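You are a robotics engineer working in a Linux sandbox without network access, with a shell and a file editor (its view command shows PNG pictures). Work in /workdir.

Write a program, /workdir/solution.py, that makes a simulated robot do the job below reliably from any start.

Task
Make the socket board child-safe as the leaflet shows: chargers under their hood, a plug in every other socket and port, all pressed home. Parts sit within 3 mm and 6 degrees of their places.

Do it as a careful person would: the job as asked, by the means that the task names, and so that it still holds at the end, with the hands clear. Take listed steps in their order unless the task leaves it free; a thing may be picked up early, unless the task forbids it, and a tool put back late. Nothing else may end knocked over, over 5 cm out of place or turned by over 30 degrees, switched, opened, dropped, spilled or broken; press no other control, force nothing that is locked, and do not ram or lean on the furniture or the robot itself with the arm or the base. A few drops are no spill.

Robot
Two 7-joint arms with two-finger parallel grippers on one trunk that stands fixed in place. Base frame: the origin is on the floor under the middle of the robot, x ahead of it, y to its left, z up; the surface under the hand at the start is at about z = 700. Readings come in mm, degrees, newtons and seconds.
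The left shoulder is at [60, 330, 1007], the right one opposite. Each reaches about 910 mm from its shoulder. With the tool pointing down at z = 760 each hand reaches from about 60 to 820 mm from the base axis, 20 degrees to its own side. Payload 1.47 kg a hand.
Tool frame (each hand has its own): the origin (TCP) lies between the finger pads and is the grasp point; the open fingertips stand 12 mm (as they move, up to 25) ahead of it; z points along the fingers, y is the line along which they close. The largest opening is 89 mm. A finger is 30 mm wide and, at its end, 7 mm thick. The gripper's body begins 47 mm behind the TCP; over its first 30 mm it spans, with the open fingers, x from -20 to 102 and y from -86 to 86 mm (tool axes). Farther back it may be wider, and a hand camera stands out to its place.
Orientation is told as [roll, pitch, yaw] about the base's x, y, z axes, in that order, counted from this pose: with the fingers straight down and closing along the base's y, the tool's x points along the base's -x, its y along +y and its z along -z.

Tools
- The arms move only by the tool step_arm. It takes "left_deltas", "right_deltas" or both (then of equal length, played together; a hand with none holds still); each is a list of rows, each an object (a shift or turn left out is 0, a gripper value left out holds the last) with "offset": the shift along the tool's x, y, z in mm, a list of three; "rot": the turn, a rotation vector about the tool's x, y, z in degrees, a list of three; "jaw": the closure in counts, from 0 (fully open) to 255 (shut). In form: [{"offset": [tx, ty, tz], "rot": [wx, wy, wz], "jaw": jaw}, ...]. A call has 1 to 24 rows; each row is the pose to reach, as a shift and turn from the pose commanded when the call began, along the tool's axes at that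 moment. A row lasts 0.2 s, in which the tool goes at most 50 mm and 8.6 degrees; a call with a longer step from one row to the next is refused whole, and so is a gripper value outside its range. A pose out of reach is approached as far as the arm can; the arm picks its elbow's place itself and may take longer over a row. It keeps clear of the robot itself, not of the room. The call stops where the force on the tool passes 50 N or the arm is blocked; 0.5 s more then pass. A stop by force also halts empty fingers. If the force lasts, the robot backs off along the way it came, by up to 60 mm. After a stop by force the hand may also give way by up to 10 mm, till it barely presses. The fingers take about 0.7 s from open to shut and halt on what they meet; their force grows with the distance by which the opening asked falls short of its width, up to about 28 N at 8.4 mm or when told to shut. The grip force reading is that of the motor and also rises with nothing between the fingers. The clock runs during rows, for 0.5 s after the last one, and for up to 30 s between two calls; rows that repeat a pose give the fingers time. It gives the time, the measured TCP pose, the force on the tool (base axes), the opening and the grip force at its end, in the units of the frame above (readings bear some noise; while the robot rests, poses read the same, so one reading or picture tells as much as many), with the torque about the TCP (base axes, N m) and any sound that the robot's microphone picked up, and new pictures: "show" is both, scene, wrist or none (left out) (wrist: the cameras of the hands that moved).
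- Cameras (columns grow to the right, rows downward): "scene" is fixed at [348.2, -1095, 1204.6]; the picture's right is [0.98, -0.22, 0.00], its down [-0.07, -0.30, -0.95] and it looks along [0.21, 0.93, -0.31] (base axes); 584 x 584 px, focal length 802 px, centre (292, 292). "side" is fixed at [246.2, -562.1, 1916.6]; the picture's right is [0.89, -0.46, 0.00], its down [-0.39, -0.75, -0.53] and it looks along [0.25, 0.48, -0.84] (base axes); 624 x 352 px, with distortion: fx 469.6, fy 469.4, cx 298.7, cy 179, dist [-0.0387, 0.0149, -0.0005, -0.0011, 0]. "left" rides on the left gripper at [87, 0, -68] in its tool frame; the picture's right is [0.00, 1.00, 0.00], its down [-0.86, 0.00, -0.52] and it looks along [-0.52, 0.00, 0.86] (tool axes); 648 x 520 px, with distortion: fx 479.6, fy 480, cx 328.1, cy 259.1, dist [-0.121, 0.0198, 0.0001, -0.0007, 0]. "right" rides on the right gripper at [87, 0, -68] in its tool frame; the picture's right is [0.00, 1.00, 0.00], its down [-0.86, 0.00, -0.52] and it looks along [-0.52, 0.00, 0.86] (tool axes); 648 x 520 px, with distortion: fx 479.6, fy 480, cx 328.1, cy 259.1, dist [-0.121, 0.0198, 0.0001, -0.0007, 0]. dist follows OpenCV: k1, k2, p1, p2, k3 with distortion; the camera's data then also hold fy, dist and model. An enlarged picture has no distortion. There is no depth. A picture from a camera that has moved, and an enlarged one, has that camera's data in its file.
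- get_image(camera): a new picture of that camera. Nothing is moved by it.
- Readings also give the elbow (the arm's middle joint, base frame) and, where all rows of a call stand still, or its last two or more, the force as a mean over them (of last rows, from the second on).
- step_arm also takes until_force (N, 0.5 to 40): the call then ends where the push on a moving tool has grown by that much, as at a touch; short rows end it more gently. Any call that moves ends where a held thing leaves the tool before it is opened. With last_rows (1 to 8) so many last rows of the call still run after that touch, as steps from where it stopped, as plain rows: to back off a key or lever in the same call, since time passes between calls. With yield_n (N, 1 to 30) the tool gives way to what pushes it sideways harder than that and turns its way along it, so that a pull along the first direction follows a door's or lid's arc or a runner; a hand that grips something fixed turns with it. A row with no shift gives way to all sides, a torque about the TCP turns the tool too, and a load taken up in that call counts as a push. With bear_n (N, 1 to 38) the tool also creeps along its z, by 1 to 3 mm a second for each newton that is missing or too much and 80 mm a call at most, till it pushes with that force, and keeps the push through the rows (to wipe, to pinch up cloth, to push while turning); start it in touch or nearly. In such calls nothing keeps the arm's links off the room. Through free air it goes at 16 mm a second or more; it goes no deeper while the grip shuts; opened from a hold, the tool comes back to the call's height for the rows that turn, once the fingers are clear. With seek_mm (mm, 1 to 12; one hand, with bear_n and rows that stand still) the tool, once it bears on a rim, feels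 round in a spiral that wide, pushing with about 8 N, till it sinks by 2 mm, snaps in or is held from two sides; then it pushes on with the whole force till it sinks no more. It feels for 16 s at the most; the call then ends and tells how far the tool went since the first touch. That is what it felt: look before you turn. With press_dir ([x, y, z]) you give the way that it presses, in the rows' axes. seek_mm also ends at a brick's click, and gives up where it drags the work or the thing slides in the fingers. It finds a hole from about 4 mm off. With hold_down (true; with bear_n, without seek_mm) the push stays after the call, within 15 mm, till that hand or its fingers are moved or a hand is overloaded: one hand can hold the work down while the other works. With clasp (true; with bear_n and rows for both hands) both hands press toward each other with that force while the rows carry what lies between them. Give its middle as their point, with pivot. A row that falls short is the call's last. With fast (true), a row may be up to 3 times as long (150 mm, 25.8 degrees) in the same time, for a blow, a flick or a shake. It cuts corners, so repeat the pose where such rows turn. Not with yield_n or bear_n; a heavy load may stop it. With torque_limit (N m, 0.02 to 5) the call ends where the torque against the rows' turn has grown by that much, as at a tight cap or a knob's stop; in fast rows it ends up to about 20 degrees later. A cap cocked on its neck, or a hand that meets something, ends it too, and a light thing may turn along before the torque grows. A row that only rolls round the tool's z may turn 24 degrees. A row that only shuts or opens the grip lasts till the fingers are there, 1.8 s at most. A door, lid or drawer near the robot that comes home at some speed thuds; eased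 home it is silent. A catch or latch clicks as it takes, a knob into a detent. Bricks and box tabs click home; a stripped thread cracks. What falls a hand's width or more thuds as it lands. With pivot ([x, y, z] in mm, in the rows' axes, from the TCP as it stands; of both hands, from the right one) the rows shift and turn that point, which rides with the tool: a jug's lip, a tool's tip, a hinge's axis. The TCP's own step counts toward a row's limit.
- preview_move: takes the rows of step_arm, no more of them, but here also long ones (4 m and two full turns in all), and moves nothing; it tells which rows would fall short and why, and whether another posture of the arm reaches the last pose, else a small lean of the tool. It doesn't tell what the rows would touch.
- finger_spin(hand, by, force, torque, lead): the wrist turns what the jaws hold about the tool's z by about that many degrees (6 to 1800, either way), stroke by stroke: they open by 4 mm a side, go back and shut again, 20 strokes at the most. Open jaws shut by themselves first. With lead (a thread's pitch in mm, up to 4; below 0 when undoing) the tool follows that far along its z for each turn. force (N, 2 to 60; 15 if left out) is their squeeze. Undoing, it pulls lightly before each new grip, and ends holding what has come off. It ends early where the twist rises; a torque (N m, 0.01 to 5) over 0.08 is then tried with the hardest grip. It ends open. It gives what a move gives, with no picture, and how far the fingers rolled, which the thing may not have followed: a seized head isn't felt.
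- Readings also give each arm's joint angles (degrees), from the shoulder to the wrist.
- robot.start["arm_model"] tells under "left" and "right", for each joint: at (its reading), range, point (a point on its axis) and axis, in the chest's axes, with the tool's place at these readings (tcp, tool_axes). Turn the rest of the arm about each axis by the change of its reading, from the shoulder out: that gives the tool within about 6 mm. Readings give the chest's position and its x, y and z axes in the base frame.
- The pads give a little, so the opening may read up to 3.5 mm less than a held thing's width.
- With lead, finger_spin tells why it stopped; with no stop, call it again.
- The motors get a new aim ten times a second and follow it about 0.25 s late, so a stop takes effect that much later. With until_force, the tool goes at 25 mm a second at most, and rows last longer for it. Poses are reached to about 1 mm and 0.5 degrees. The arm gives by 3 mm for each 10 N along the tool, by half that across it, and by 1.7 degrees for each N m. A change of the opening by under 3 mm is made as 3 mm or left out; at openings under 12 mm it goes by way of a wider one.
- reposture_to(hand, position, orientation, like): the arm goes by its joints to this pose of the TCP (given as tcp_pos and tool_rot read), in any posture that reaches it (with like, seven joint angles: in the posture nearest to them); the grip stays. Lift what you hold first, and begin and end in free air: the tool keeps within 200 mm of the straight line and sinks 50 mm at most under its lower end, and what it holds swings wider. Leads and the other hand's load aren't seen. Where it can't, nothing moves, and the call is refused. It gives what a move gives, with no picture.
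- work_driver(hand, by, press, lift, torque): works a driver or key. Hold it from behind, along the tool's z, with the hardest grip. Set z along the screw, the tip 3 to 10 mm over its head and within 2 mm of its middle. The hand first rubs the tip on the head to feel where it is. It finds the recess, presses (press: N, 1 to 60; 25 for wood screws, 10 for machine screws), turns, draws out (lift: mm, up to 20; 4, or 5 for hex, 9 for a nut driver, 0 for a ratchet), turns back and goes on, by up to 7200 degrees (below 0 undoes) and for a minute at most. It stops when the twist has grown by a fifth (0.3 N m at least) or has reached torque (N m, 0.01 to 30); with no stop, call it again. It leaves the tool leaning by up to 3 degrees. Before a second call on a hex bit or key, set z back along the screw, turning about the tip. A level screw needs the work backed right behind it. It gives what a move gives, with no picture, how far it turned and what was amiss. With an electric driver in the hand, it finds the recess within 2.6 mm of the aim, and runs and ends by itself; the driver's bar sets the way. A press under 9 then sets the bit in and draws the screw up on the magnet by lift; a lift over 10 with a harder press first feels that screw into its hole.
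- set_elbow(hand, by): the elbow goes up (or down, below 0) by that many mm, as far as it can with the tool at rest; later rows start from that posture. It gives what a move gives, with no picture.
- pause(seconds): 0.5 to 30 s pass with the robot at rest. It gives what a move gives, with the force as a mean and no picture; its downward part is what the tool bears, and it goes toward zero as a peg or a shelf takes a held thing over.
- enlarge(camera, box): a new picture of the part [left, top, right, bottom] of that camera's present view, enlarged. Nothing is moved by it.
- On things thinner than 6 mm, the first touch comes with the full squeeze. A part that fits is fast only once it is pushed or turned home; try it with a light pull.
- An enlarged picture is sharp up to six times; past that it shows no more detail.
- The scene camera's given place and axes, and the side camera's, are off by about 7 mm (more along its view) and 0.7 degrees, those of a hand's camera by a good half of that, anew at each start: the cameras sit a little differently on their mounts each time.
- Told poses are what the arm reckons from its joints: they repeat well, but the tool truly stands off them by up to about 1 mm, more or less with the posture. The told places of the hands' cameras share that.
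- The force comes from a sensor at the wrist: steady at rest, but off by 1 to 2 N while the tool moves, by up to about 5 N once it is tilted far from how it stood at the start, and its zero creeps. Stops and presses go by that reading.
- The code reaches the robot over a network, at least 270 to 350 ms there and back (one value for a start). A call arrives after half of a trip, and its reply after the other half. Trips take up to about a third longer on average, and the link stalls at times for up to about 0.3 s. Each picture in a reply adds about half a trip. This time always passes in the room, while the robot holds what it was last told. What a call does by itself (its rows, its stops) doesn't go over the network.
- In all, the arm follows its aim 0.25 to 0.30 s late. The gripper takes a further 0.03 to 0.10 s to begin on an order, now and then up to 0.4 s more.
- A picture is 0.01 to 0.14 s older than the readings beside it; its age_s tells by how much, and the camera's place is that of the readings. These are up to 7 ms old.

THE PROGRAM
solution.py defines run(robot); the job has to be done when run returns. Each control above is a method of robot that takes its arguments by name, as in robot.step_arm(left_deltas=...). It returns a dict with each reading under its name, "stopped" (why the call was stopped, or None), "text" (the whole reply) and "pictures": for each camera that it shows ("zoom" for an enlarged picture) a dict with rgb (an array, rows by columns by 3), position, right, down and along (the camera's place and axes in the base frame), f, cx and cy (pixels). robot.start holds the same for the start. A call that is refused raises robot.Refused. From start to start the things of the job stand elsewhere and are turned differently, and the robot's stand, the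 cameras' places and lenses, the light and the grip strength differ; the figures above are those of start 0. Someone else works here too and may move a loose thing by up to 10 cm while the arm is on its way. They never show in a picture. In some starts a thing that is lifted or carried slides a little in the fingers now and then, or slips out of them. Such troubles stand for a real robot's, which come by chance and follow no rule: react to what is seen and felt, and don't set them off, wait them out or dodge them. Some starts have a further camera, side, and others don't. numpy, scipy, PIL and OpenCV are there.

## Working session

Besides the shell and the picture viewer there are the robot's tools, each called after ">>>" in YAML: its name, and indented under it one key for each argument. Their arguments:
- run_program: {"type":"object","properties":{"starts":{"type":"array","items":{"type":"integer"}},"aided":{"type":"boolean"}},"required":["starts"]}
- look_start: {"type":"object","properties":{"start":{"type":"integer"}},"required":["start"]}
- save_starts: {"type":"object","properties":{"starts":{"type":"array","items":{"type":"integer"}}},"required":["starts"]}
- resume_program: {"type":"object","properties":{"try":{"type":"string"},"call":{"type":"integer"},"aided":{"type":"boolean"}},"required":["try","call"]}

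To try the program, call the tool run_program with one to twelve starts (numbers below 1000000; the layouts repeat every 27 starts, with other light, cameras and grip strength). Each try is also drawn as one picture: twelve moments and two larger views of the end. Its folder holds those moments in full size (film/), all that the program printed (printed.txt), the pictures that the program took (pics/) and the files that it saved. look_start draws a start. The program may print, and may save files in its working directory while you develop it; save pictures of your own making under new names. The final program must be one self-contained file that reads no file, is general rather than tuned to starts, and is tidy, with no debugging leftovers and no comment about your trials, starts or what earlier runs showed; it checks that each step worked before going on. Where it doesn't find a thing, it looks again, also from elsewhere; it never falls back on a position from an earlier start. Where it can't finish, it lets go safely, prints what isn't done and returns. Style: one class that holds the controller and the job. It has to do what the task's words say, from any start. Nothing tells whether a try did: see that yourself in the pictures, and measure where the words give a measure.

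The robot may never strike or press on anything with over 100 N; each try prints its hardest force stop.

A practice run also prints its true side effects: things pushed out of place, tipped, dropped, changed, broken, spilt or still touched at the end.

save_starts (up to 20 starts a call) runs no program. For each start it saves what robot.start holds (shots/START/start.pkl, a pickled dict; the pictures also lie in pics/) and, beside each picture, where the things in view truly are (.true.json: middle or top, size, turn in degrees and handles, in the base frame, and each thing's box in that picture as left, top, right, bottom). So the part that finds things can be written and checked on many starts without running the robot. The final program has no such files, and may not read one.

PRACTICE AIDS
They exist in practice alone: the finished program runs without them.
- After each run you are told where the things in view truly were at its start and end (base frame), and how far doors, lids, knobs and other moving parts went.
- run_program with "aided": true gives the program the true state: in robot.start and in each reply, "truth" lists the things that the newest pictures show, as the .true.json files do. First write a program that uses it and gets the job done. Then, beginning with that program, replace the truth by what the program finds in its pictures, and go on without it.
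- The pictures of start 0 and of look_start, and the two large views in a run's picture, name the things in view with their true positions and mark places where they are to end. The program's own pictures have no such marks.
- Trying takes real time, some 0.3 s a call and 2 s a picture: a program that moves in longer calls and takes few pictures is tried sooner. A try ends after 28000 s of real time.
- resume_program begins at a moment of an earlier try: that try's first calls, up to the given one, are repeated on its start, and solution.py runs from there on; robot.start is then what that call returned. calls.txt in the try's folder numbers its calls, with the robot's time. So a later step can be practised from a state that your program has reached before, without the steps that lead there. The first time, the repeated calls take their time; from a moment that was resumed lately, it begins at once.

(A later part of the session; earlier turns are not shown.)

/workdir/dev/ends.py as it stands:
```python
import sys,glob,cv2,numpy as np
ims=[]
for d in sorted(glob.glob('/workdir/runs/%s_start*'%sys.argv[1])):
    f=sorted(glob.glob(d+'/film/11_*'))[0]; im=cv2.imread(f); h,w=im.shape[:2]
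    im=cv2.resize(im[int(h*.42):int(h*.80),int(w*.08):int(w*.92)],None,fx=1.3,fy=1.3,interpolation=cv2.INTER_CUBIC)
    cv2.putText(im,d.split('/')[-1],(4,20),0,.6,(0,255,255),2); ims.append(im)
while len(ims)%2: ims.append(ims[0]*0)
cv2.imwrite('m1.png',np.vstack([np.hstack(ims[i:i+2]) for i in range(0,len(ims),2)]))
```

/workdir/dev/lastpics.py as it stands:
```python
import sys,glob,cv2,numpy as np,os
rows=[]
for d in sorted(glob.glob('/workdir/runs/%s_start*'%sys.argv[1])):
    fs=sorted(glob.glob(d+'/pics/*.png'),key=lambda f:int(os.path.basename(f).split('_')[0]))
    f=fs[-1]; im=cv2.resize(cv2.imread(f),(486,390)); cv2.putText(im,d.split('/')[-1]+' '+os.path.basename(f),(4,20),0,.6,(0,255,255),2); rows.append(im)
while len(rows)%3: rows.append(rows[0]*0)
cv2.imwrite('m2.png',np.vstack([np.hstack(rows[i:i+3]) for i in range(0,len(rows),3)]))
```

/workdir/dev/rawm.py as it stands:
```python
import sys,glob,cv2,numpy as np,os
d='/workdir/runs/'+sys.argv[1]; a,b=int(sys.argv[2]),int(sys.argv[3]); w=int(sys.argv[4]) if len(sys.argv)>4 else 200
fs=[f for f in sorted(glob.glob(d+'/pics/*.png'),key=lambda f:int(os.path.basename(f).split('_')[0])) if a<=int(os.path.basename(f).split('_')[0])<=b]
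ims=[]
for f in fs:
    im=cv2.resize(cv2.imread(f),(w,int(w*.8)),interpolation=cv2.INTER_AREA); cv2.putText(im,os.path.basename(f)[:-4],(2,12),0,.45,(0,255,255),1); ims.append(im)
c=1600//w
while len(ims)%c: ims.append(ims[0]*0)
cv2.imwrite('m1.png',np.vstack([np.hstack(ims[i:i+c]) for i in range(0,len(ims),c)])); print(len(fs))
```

View /workdir/dev/m1.png

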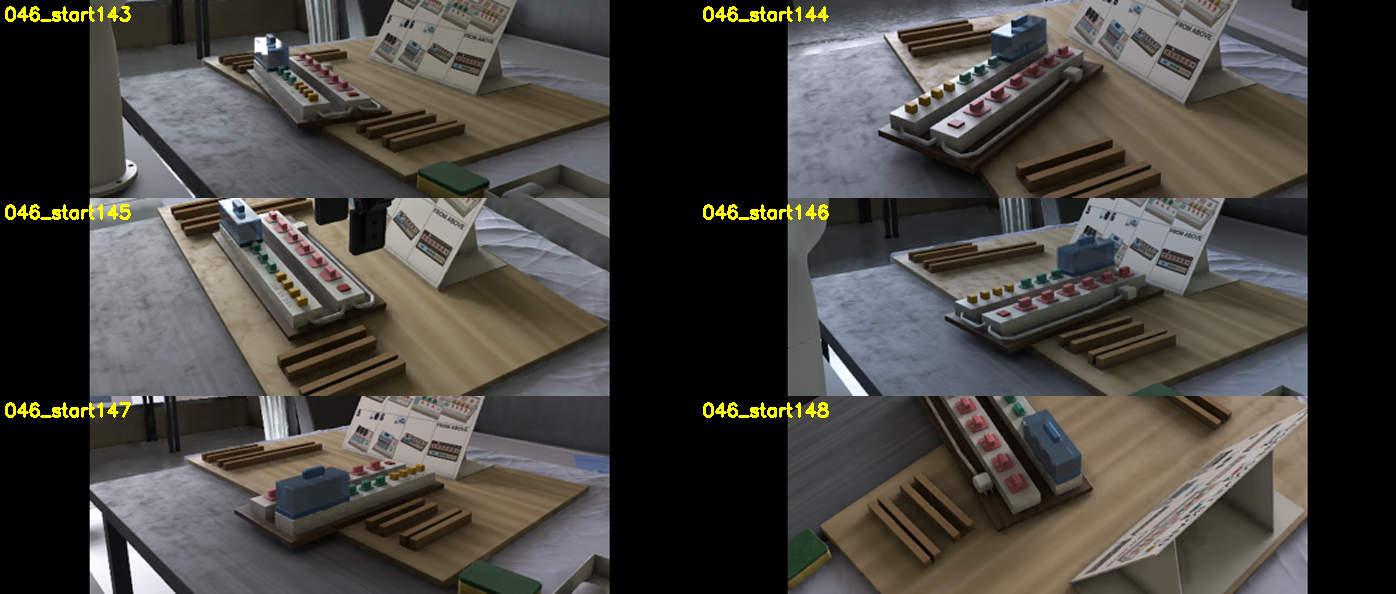

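View /workdir/dev/m2.png

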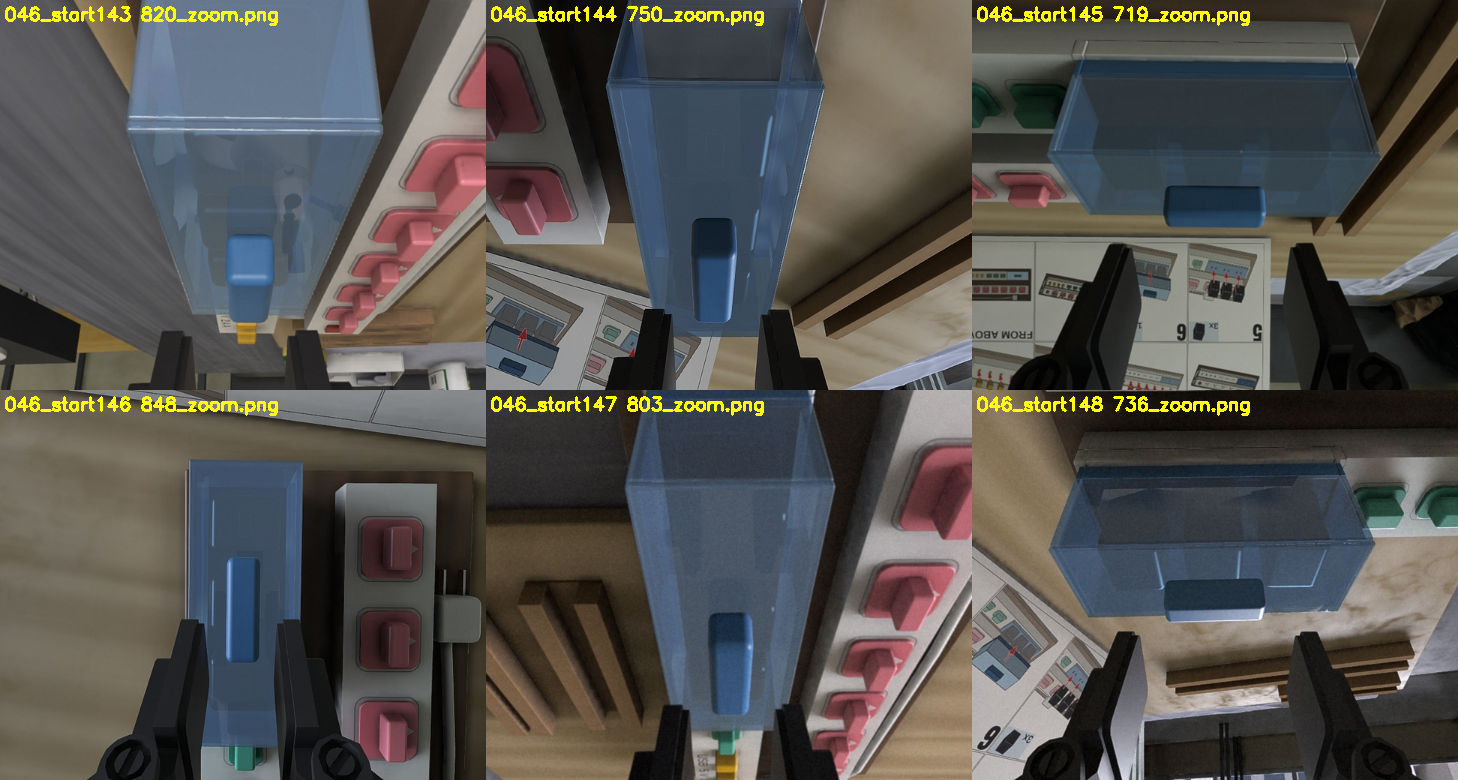

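```bash
cd /workdir/dev; sed -n 668,714p ../runs/046_start146/calls.txt | tr '\n' ';'; echo; ls ../runs/046_start146/pics | grep png | sort -n | awk -F_ '$1>715 && $1<790' | tr '\n' ' '; ls ../runs/046_start148/film; python rawm.py 046_start148 480 600 200
```

```text
668 1065.1 s enlarge;669 1070.0 s step_arm;670 1070.4 s preview_move;671 1074.0 s step_arm;672 1074.3 s enlarge;673 1075.0 s preview_move;674 1078.7 s step_arm;675 1079.1 s preview_move;676 1082.8 s step_arm;677 1083.1 s enlarge;678 1085.9 s preview_move;679 1090.9 s step_arm;680 1093.2 s set_elbow;681 1093.5 s enlarge;682 1096.5 s step_arm;683 1098.4 s step_arm;684 1100.0 s step_arm;685 1100.3 s enlarge;686 1101.0 s preview_move;687 1104.7 s step_arm;688 1105.8 s set_elbow;689 1107.5 s step_arm;690 1108.6 s set_elbow;691 1110.1 s step_arm;692 1111.3 s set_elbow;693 1112.9 s step_arm;694 1113.4 s preview_move;695 1117.2 s step_arm;696 1119.0 s set_elbow;697 1121.9 s step_arm;698 1123.2 s step_arm;699 1124.7 s step_arm;700 1125.2 s preview_move;701 1129.7 s step_arm;702 1130.1 s get_image;703 1130.8 s preview_move;704 1133.0 s step_arm;705 1133.4 s get_image;706 1134.0 s preview_move;707 1136.6 s step_arm;708 1136.9 s get_image;709 1141.0 s step_arm;710 1143.7 s reposture_to;711 1144.1 s preview_move;712 1146.1 s step_arm;713 1146.5 s get_image;714 1147.1 s preview_move;
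721_left.png 722_zoom.png 726_zoom.png 731_zoom.png 735_zoom.png 739_zoom.png 760_right.png 763_right.png 766_right.png 771_left.png 774_left.png 777_left.png 781_zoom.png 787_zoom.png 00_0s.png
01_35s.png
02_72s.png
03_126s.png
04_183s.png
05_265s.png
06_331s.png
07_459s.png
08_633s.png
09_781s.png
10_917s.png
11_1069s.png
41
```

View /workdir/dev/m1.png

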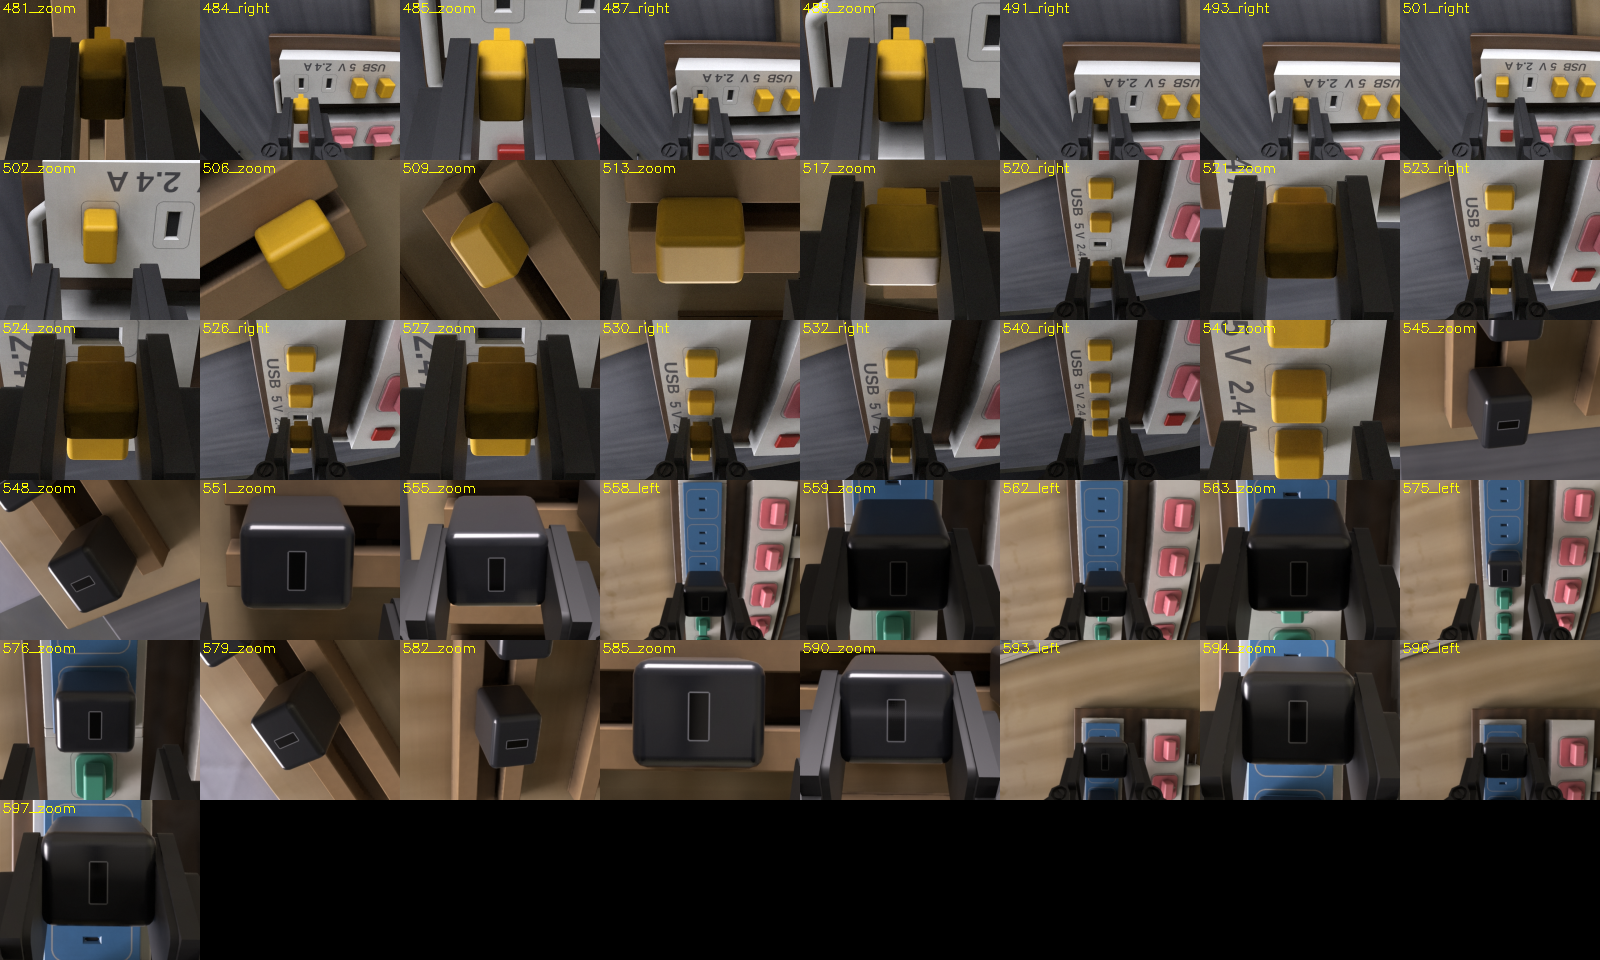

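View /workdir/runs/046_start146/film.png

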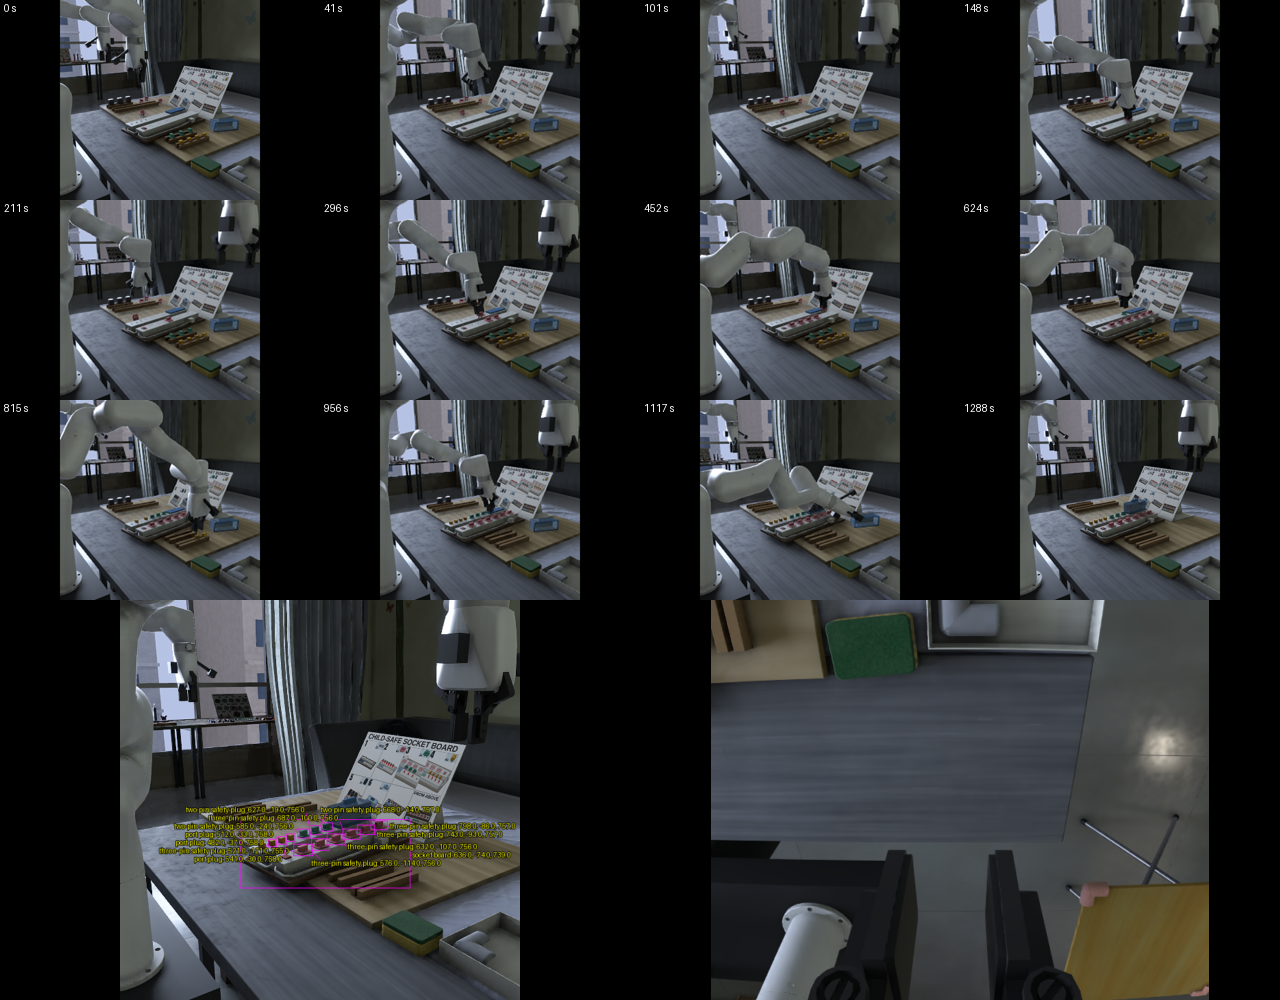

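>>> run_program:
  starts: [149,150,151,152,153,154]

```text
start 149: the program ran to its end; ended at 1161 s after 731 calls; force stops 0; side effects: none; picture: runs/047_start149/film.png
truly, at the start (base frame, mm): socket board middle [589.0, -54.0, 739.0], turned 1.0 degrees; wall charger middle [536.0, 305.0, 747.0], turned -90.0 degrees; wall charger middle [600.0, 305.0, 747.0], turned -90.0 degrees; wall charger middle [664.0, 305.0, 747.0], turned -90.0 degrees; three-pin safety plug middle [597.0, 112.0, 732.0], turned -115.0 degrees; three-pin safety plug middle [780.0, 276.0, 732.0], turned -88.0 degrees; three-pin safety plug middle [852.0, 255.0, 732.0], turned 170.0 degrees; three-pin safety plug middle [529.0, 102.0, 732.0], turned 86.0 degrees; three-pin safety plug middle [726.0, 428.0, 717.0], turned -22.0 degrees; three-pin safety plug middle [805.0, 328.0, 732.0], turned 100.0 degrees; two-pin safety plug middle [550.0, -345.0, 735.0], turned -90.0 degrees; two-pin safety plug middle [605.0, -345.0, 735.0], turned -90.0 degrees; two-pin safety plug middle [660.0, -345.0, 735.0], turned -90.0 degrees; port plug middle [541.0, -420.0, 738.0], turned -90.0 degrees; port plug middle [587.0, -420.0, 738.0], turned -90.0 degrees; port plug middle [633.0, -420.0, 738.0], turned -90.0 degrees
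truly, at the end (base frame, mm): socket board middle [584.0, -51.0, 739.0], turned 1.0 degrees; wall charger middle [493.0, -109.0, 775.0], turned 1.0 degrees; wall charger middle [454.0, -110.0, 775.0], turned -179.0 degrees; wall charger middle [415.0, -110.0, 775.0], turned -179.0 degrees; three-pin safety plug middle [648.0, -18.0, 756.0], turned 1.0 degrees; three-pin safety plug middle [536.0, -20.0, 756.0], turned 1.0 degrees; three-pin safety plug middle [424.0, -22.0, 755.0], turned 1.0 degrees; three-pin safety plug middle [704.0, -17.0, 757.0], turned 1.0 degrees; three-pin safety plug middle [592.0, -19.0, 756.0], turned 1.0 degrees; three-pin safety plug middle [480.0, -21.0, 755.0], turned 1.0 degrees; two-pin safety plug middle [629.0, -106.0, 757.0], turned -179.0 degrees; two-pin safety plug middle [587.0, -107.0, 756.0], turned -179.0 degrees; two-pin safety plug middle [545.0, -108.0, 756.0], turned -179.0 degrees; port plug middle [703.0, -104.0, 760.0], turned 1.0 degrees; port plug middle [733.0, -104.0, 760.0], turned -179.0 degrees; port plug middle [763.0, -103.0, 760.0], turned 1.0 degrees
Setback: the move was stopped: stopped in row 11 (right hand): the held thing left the tool; the commanded pose is now the measured one.
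All parts are seated.

start 150: the program ran to its end; ended at 1154 s after 713 calls; force stops 0; side effects: none; picture: runs/047_start150/film.png
truly, at the start (base frame, mm): socket board middle [538.0, -71.0, 740.0], turned -105.0 degrees; wall charger middle [536.0, 305.0, 747.0], turned -90.0 degrees; wall charger middle [600.0, 305.0, 747.0], turned -90.0 degrees; wall charger middle [664.0, 305.0, 747.0], turned -90.0 degrees; three-pin safety plug middle [723.0, 322.0, 732.0], turned -177.0 degrees; three-pin safety plug middle [590.0, 208.0, 735.0], turned -90.0 degrees; three-pin safety plug middle [916.0, 193.0, 732.0], turned 60.0 degrees; three-pin safety plug middle [800.0, 329.0, 732.0], turned 148.0 degrees; three-pin safety plug middle [620.0, 434.0, 716.0], turned -69.0 degrees; three-pin safety plug middle [789.0, 269.0, 732.0], turned -74.0 degrees; two-pin safety plug middle [550.0, -345.0, 735.0], turned -90.0 degrees; two-pin safety plug middle [605.0, -345.0, 735.0], turned -90.0 degrees; two-pin safety plug middle [660.0, -345.0, 735.0], turned -90.0 degrees; port plug middle [541.0, -420.0, 738.0], turned -90.0 degrees; port plug middle [587.0, -420.0, 738.0], turned -90.0 degrees; port plug middle [633.0, -420.0, 738.0], turned -90.0 degrees
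truly, at the end (base frame, mm): socket board middle [534.0, -72.0, 740.0], turned -104.0 degrees; wall charger middle [521.0, 107.0, 777.0], turned -104.0 degrees; wall charger middle [502.0, 31.0, 777.0], turned -104.0 degrees; wall charger middle [511.0, 69.0, 777.0], turned 76.0 degrees; three-pin safety plug middle [576.0, -33.0, 757.0], turned -104.0 degrees; three-pin safety plug middle [604.0, 75.0, 757.0], turned -104.0 degrees; three-pin safety plug middle [535.0, -196.0, 757.0], turned -104.0 degrees; three-pin safety plug middle [549.0, -142.0, 757.0], turned -104.0 degrees; three-pin safety plug middle [590.0, 21.0, 757.0], turned -104.0 degrees; three-pin safety plug middle [563.0, -88.0, 757.0], turned -104.0 degrees; two-pin safety plug middle [489.0, -20.0, 758.0], turned 76.0 degrees; two-pin safety plug middle [479.0, -60.0, 757.0], turned 76.0 degrees; two-pin safety plug middle [469.0, -101.0, 758.0], turned -104.0 degrees; port plug middle [457.0, -144.0, 760.0], turned -104.0 degrees; port plug middle [443.0, -202.0, 760.0], turned -105.0 degrees; port plug middle [450.0, -173.0, 760.0], turned -103.0 degrees
All parts are seated.

start 151: the program ran to its end; ended at 1108 s after 668 calls; force stops 0; side effects: none; picture: runs/047_start151/film.png
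truly, at the start (base frame, mm): socket board middle [550.0, 67.0, 739.0], turned -170.0 degrees; wall charger middle [536.0, 405.0, 747.0], turned -90.0 degrees; wall charger middle [600.0, 405.0, 747.0], turned -90.0 degrees; wall charger middle [664.0, 405.0, 747.0], turned -90.0 degrees; three-pin safety plug middle [836.0, 361.0, 732.0], turned -176.0 degrees; three-pin safety plug middle [589.0, 308.0, 735.0], turned -90.0 degrees; three-pin safety plug middle [555.0, 500.0, 717.0], turned 127.0 degrees; three-pin safety plug middle [657.0, 489.0, 717.0], turned -100.0 degrees; three-pin safety plug middle [761.0, 388.0, 732.0], turned -21.0 degrees; three-pin safety plug middle [916.0, 278.0, 732.0], turned -21.0 degrees; two-pin safety plug middle [550.0, -245.0, 735.0], turned -90.0 degrees; two-pin safety plug middle [605.0, -245.0, 735.0], turned -90.0 degrees; two-pin safety plug middle [660.0, -245.0, 735.0], turned -90.0 degrees; port plug middle [541.0, -320.0, 738.0], turned -90.0 degrees; port plug middle [587.0, -320.0, 738.0], turned -90.0 degrees; port plug middle [633.0, -320.0, 738.0], turned -90.0 degrees
truly, at the end (base frame, mm): socket board middle [549.0, 72.0, 739.0], turned -169.0 degrees; wall charger middle [705.0, 160.0, 777.0], turned -170.0 degrees; wall charger middle [667.0, 152.0, 777.0], turned 11.0 degrees; wall charger middle [629.0, 145.0, 776.0], turned 10.0 degrees; three-pin safety plug middle [492.0, 29.0, 755.0], turned -169.0 degrees; three-pin safety plug middle [657.0, 61.0, 757.0], turned -169.0 degrees; three-pin safety plug middle [712.0, 71.0, 757.0], turned -169.0 degrees; three-pin safety plug middle [602.0, 50.0, 756.0], turned -169.0 degrees; three-pin safety plug middle [547.0, 39.0, 756.0], turned -169.0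 degrees; three-pin safety plug middle [437.0, 18.0, 755.0], turned -169.0 degrees; two-pin safety plug middle [578.0, 135.0, 756.0], turned -169.0 degrees; two-pin safety plug middle [537.0, 127.0, 756.0], turned 11.0 degrees; two-pin safety plug middle [495.0, 119.0, 756.0], turned 11.0 degrees; port plug middle [452.0, 111.0, 758.0], turned -169.0 degrees; port plug middle [393.0, 99.0, 757.0], turned -169.0 degrees; port plug middle [423.0, 105.0, 758.0], turned 11.0 degrees
All parts are seated.

start 152: the program ran to its end; ended at 1018 s after 646 calls; force stops 0; side effects: none; picture: runs/047_start152/film.png
truly, at the start (base frame, mm): socket board middle [635.0, -23.0, 739.0], turned 8.0 degrees; wall charger middle [536.0, 405.0, 747.0], turned -90.0 degrees; wall charger middle [600.0, 405.0, 747.0], turned -90.0 degrees; wall charger middle [664.0, 405.0, 747.0], turned -90.0 degrees; three-pin safety plug middle [523.0, 194.0, 732.0], turned 67.0 degrees; three-pin safety plug middle [743.0, 352.0, 733.0], turned 145.0 degrees; three-pin safety plug middle [686.0, 493.0, 717.0], turned 53.0 degrees; three-pin safety plug middle [535.0, 544.0, 716.0], turned 2.0 degrees; three-pin safety plug middle [880.0, 307.0, 732.0], turned 158.0 degrees; three-pin safety plug middle [833.0, 183.0, 732.0], turned -77.0 degrees; two-pin safety plug middle [550.0, -245.0, 735.0], turned -90.0 degrees; two-pin safety plug middle [605.0, -245.0, 735.0], turned -90.0 degrees; two-pin safety plug middle [660.0, -245.0, 735.0], turned -90.0 degrees; port plug middle [541.0, -320.0, 738.0], turned -90.0 degrees; port plug middle [587.0, -320.0, 738.0], turned -90.0 degrees; port plug middle [633.0, -320.0, 738.0], turned -90.0 degrees
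truly, at the end (base frame, mm): socket board middle [632.0, -18.0, 739.0], turned 9.0 degrees; wall charger middle [550.0, -88.0, 776.0], turned -171.0 degrees; wall charger middle [511.0, -94.0, 775.0], turned 9.0 degrees; wall charger middle [473.0, -100.0, 775.0], turned 9.0 degrees; three-pin safety plug middle [745.0, 32.0, 757.0], turned 9.0 degrees; three-pin safety plug middle [579.0, 6.0, 756.0], turned 9.0 degrees; three-pin safety plug middle [635.0, 14.0, 756.0], turned 9.0 degrees; three-pin safety plug middle [690.0, 23.0, 756.0], turned 9.0 degrees; three-pin safety plug middle [469.0, -12.0, 755.0], turned 9.0 degrees; three-pin safety plug middle [524.0, -3.0, 755.0], turned 9.0 degrees; two-pin safety plug middle [684.0, -67.0, 757.0], turned -171.0 degrees; two-pin safety plug middle [643.0, -73.0, 756.0], turned -171.0 degrees; two-pin safety plug middle [601.0, -80.0, 756.0], turned -171.0 degrees; port plug middle [728.0, -60.0, 760.0], turned 9.0 degrees; port plug middle [757.0, -55.0, 760.0], turned 9.0 degrees; port plug middle [787.0, -50.0, 760.0], turned 9.0 degrees
All parts are seated.

start 153: the program ran to its end; ended at 1154 s after 732 calls; force stops 0; side effects: none; picture: runs/047_start153/film.png
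truly, at the start (base frame, mm): socket board middle [588.0, -60.0, 739.0], turned -158.0 degrees; wall charger middle [536.0, 355.0, 747.0], turned -90.0 degrees; wall charger middle [600.0, 355.0, 747.0], turned -90.0 degrees; wall charger middle [664.0, 355.0, 747.0], turned -90.0 degrees; three-pin safety plug middle [596.0, 308.0, 731.0], turned 52.0 degrees; three-pin safety plug middle [793.0, 356.0, 732.0], turned -122.0 degrees; three-pin safety plug middle [776.0, 162.0, 732.0], turned -115.0 degrees; three-pin safety plug middle [684.0, 449.0, 717.0], turned -89.0 degrees; three-pin safety plug middle [629.0, 186.0, 732.0], turned -22.0 degrees; three-pin safety plug middle [902.0, 266.0, 732.0], turned 8.0 degrees; two-pin safety plug middle [550.0, -295.0, 735.0], turned -90.0 degrees; two-pin safety plug middle [605.0, -295.0, 735.0], turned -90.0 degrees; two-pin safety plug middle [660.0, -295.0, 735.0], turned -90.0 degrees; port plug middle [541.0, -370.0, 738.0], turned -90.0 degrees; port plug middle [587.0, -370.0, 738.0], turned -90.0 degrees; port plug middle [633.0, -370.0, 738.0], turned -90.0 degrees
truly, at the end (base frame, mm): socket board middle [585.0, -62.0, 739.0], turned -158.0 degrees; wall charger middle [722.0, 54.0, 777.0], turned 22.0 degrees; wall charger middle [685.0, 39.0, 777.0], turned -158.0 degrees; wall charger middle [649.0, 25.0, 777.0], turned 22.0 degrees; three-pin safety plug middle [589.0, -94.0, 756.0], turned -158.0 degrees; three-pin safety plug middle [538.0, -115.0, 755.0], turned -158.0 degrees; three-pin safety plug middle [745.0, -32.0, 757.0], turned -158.0 degrees; three-pin safety plug middle [693.0, -53.0, 757.0], turned -158.0 degrees; three-pin safety plug middle [641.0, -73.0, 756.0], turned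 -158.0 degrees; three-pin safety plug middle [486.0, -136.0, 755.0], turned -158.0 degrees; two-pin safety plug middle [601.0, 5.0, 756.0], turned 22.0 degrees; two-pin safety plug middle [562.0, -10.0, 756.0], turned 22.0 degrees; two-pin safety plug middle [523.0, -26.0, 756.0], turned 22.0 degrees; port plug middle [482.0, -43.0, 758.0], turned 21.0 degrees; port plug middle [427.0, -65.0, 758.0], turned 21.0 degrees; port plug middle [455.0, -54.0, 758.0], turned 22.0 degrees
Setback: the hood has slipped out of the fingers.
All parts are seated.

start 154: the program ran to its end; ended at 1269 s after 819 calls; force stops 0; side effects: none; picture: runs/047_start154/film.png
truly, at the start (base frame, mm): socket board middle [668.0, -37.0, 739.0], turned 8.0 degrees; wall charger middle [586.0, 355.0, 747.0], turned -90.0 degrees; wall charger middle [650.0, 355.0, 747.0], turned -90.0 degrees; wall charger middle [714.0, 355.0, 747.0], turned -90.0 degrees; three-pin safety plug middle [629.0, 141.0, 732.0], turned 164.0 degrees; three-pin safety plug middle [818.0, 485.0, 716.0], turned 83.0 degrees; three-pin safety plug middle [856.0, 138.0, 732.0], turned 64.0 degrees; three-pin safety plug middle [829.0, 205.0, 732.0], turned -57.0 degrees; three-pin safety plug middle [640.0, 447.0, 717.0], turned -40.0 degrees; three-pin safety plug middle [708.0, 174.0, 732.0], turned -38.0 degrees; two-pin safety plug middle [600.0, -295.0, 735.0], turned -90.0 degrees; two-pin safety plug middle [655.0, -295.0, 735.0], turned -90.0 degrees; two-pin safety plug middle [710.0, -295.0, 735.0], turned -90.0 degrees; port plug middle [591.0, -370.0, 738.0], turned -90.0 degrees; port plug middle [637.0, -370.0, 738.0], turned -90.0 degrees; port plug middle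 [683.0, -370.0, 738.0], turned -90.0 degrees
truly, at the end (base frame, mm): socket board middle [665.0, -36.0, 739.0], turned 8.0 degrees; wall charger middle [582.0, -105.0, 776.0], turned -172.0 degrees; wall charger middle [543.0, -110.0, 775.0], turned 7.0 degrees; wall charger middle [504.0, -116.0, 775.0], turned 8.0 degrees; three-pin safety plug middle [724.0, 4.0, 756.0], turned 8.0 degrees; three-pin safety plug middle [779.0, 12.0, 757.0], turned 8.0 degrees; three-pin safety plug middle [502.0, -27.0, 755.0], turned 8.0 degrees; three-pin safety plug middle [558.0, -19.0, 756.0], turned 8.0 degrees; three-pin safety plug middle [669.0, -4.0, 756.0], turned 8.0 degrees; three-pin safety plug middle [613.0, -11.0, 756.0], turned 8.0 degrees; two-pin safety plug middle [717.0, -85.0, 757.0], turned -172.0 degrees; two-pin safety plug middle [675.0, -92.0, 756.0], turned -172.0 degrees; two-pin safety plug middle [633.0, -97.0, 756.0], turned -172.0 degrees; port plug middle [760.0, -80.0, 759.0], turned 8.0 degrees; port plug middle [790.0, -75.0, 760.0], turned 8.0 degrees; port plug middle [819.0, -71.0, 760.0], turned 8.0 degrees
Setback: the move was stopped: stopped in row 8 (left hand): the held thing left the tool; the commanded pose is now the measured one.
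Setback: the move was stopped: stopped in row 7 (right hand): the held thing left the tool; the commanded pose is now the measured one.
Setback: the hood is not seen where it was.
All parts are seated.
```

```bash
cd /workdir/dev; python lastpics.py 047; python ends.py 047; cmp ../solution.py final_046.py && echo same; for s in 143 144 145 146 147 148; do echo $s $(cat ../runs/046_start$s/printed.txt | cut -c1-70 | tr '\n' '|'); done
```

```text
same
143 Setback: the move was stopped: stopped in row 4 (left hand): the held |Setback: the board is not where it was.|Setback: the hood has slipped out of the fingers.|All parts are seated.|
144 Setback: the hood is not seen where it was.|All parts are seated.|
145 All parts are seated.|
146 Setback: the arm finds no way to its rest.|All parts are seated.|
147 Setback: the move was stopped: stopped in row 6 (left hand): the held |Setback: the move was stopped: stopped in row 11 (right hand): the hel|All parts are seated.|
148 All parts are seated.|
```

View /workdir/dev/m1.png

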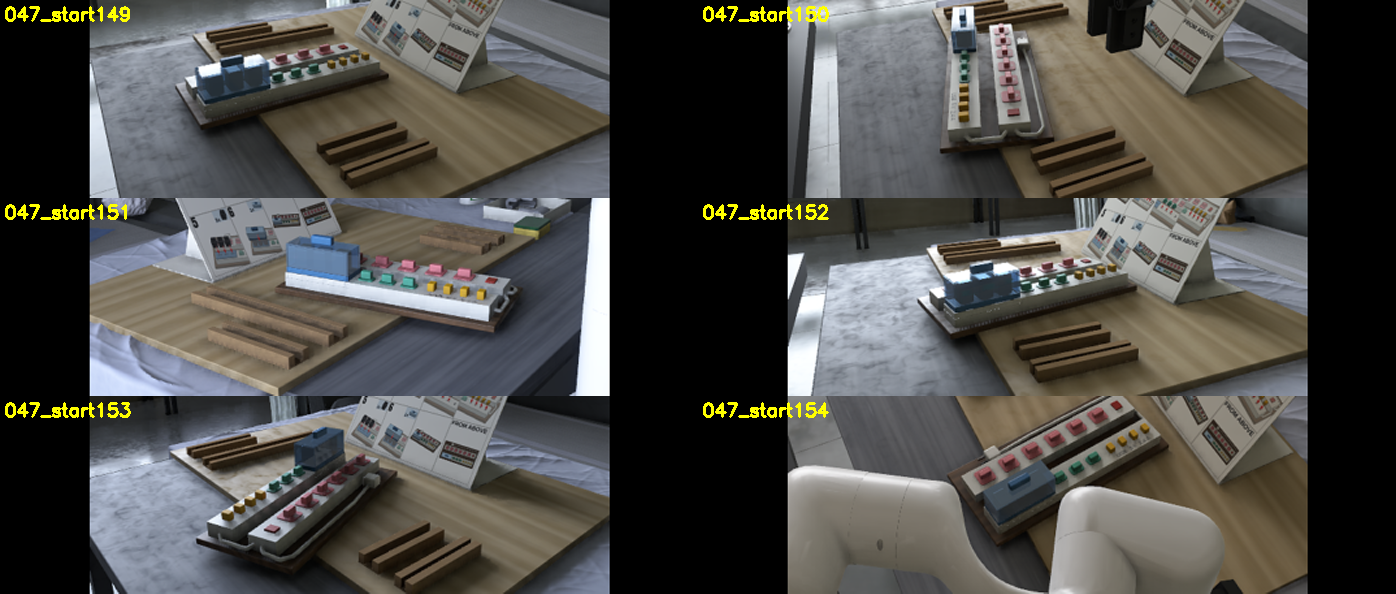

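View /workdir/dev/m2.png

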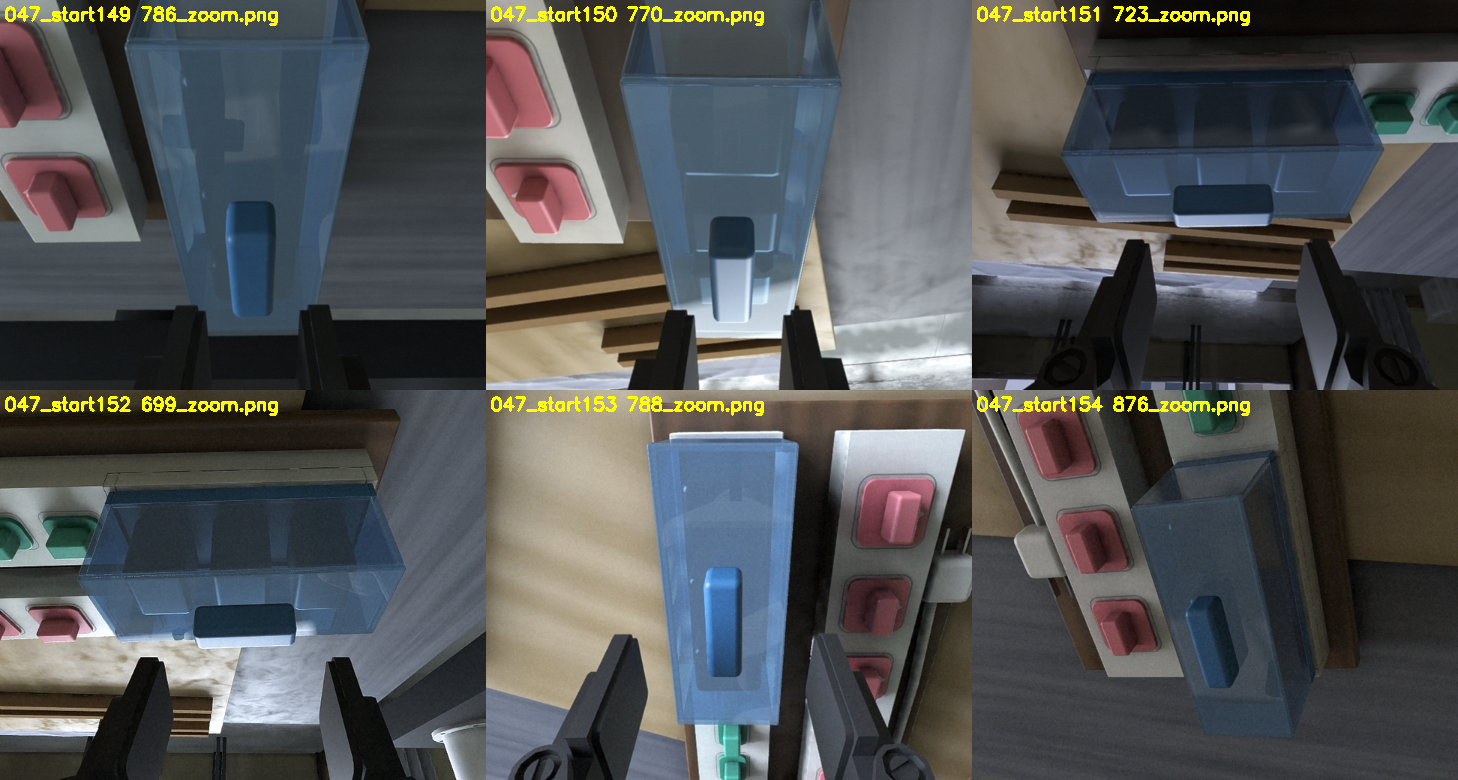

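```bash
cd /workdir; python - <<'EOF'
import ast,re
s=open('solution.py').read(); t=ast.parse(s)
print('classes',[n.name for n in t.body if isinstance(n,ast.ClassDef)])
print('imports',sorted({(n.module if isinstance(n,ast.ImportFrom) else n.names[0].name) for n in ast.walk(t) if isinstance(n,(ast.Import,ast.ImportFrom))}))
for i,l in enumerate(s.splitlines(),1):
    if re.search(r'(?i)\b(trial|trials|debug|todo|earlier run|start \d|practice|truth|note\(|imwrite|open\()',l): print(i,l)
EOF
cmp solution.py dev/final_046.py && echo "same as the tried file"; wc -l solution.py; tail -28 solution.py; sed -n '/^# -* .*pictures\|^# -* .*seeing\|^# -* .*vision/,+3p' solution.py | head; grep -h '"""' src/c_vision.py src/d_map.py | cut -c1-130
```

```text
classes ['SocketBoardJob']
imports ['contextlib', 'cv2', 'functools', 'itertools', 'numpy', 'scipy.ndimage', 'scipy.optimize', 'scipy.spatial', 'scipy.spatial.transform', 'types']
same as the tried file
2190 solution.py
                    in_vain = 0
                    self.deliver(min(items, key=lambda item: (len(self.setbacks_of(item)), item.frame[0, 3])))
            except self.troubles as setback:
                print(f"Setback: {setback}.")
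                setbacks, self.astray = setbacks + 1, True
                self.setbacks += [self.attempt] if self.attempt else []
                self.recover()

    def work(self):
        try:
            for hand in HANDS:
                self.straighten(hand)
            self.first_survey()
            for kind in LEAFLET_ORDER:
                if kind is not HOOD or not self.free_seats(CHARGER):
                    self.fill(kind)
            self.activate(None)
        except self.troubles as setback:
            print(f"Stopped: {setback}.")
            with suppress(*self.troubles):
                self.recover()
        missing = [f"{len(kind.seats) - len(self.seated[kind.name])} x {kind.name}" for kind in LEAFLET_ORDER
                   if len(self.seated[kind.name]) < len(kind.seats)]
        print(f"Not done: {', '.join(missing)}." if missing else "All parts are seated.")


def run(robot):
    SocketBoardJob(robot).work()
# ---------------------------------------------------------------- pictures

def told_frame(picture):
    """The camera's pose as the robot reckons it; its axes are right, down and along."""
    """The camera's pose as the robot reckons it; its axes are right, down and along."""
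    """A picture freed of distortion, with the pose and the opening of the hand that took it."""
    """Gives a view its true camera pose, its colour measures and the mask of what the fingers leave clear."""
    """A mask of a view, less the fingers and this margin round them."""
    """Pixels of points in the base frame."""
    """The width of a pixel at these points."""
    """Directions in the base frame through these pixels, scaled to unit depth."""
    """Where the rays through these pixels meet a level plane."""
    """An image's values at pixels given as a list or as a table."""
    """Fills the outline of a convex thing."""
    """Finds the edge or line near each model point, across the given direction in the picture.
    """
    """How far each model point lies from the plane of its edge."""
    """The share of the sought edge points that lie where this pose puts them, and their number."""
    """The pose that best fits the edges; spread is how far it may stray from the expected one in basis' axes."""
    """Outward directions in the picture of level model edges."""
    """An image laid onto a level plane, on the grid of the map."""
    """The level pose at which patterns, each a list of (outline, value), best match images of the view."""
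    """The board's rough pose, from its white strips on a dark base and its blue pad."""
    """Matches the rims of the strips and, once near, the printed outlines."""
    """Matches the outlines of seated plugs, each given as (kind, seat, view of its colour), as rough board edges."""
    """The board's pose in one view, with the share and the number of the edges that agree, and the printed ones."""
    """The camera's true mount and the board's pose from views of several sides, and how well the worst view agrees."""
    """The colour that the camera gives to the white strips."""
    """How surely each pixel has the colour of this kind: over 1 is sure, under -1 surely not."""
    """Rough middles of what may be parts of this kind, each with how well it is seen."""
    """A view cut down to the surroundings of one part, with pixels of this width.
    """
    """A whole view as a patch that shows the edges of one kind's colour."""
    """Matches the outline of a part, or only that of its bare pins, against the edges of its colour."""
    """Matches the light line round a charger's outlet in the patches that look onto it."""
    """The part's pose that best fits its outlines, and the share of them that agrees."""
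    """The evidence of the part's colour within its outline and in a band outside it."""
    """How well the part's colour fills its outline and stops there, from -1 to 1."""
    """The share of the band round a plug's outline that has its colour."""
    """The summed evidence of the hood's deep blue rim, on the sides that face the camera."""
    """How well a pose explains the part's colour, its shading and its marks, as an area."""
    """The point nearest to some rays; along a single ray, the one nearest to the guess."""
    """Resting poses at all yaws and leans, each shifted to where it covers most of the colour; the best come first."""
    """Shifts the patches' cameras, within the arm's error, so that all see the part's middle at one point."""
    """The pose of a loose part over this floor, near the expected one, with the share of its outline that agrees.
    """
    """The pose of a part near a known one or near some less likely ones, with the share of its edges that agrees."""
    """Raises the map to the top of a convex thing, taken as a plane with this normal."""
    """The pose of the leaflet's foot line: pale paper beyond it, wood before and beside it."""
    """Corners of the wedge under a part of the leaflet's slope, with what stands behind it."""
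    """Heights of what stays put: the table, the mat at this level, the racks and the leaflet."""
    """The map widened a little for the fingers and more for the rest of the hand."""
    """The least height of these points over the map, at each pose."""
    """Raises the map round a part that stands clear of it: something unseen bears that part."""
    """Whether a place is on the mat, just beside it or on the table before it."""
    """A first pose of a part seen from high above, and how well its colour fills that outline and stops there."""
```

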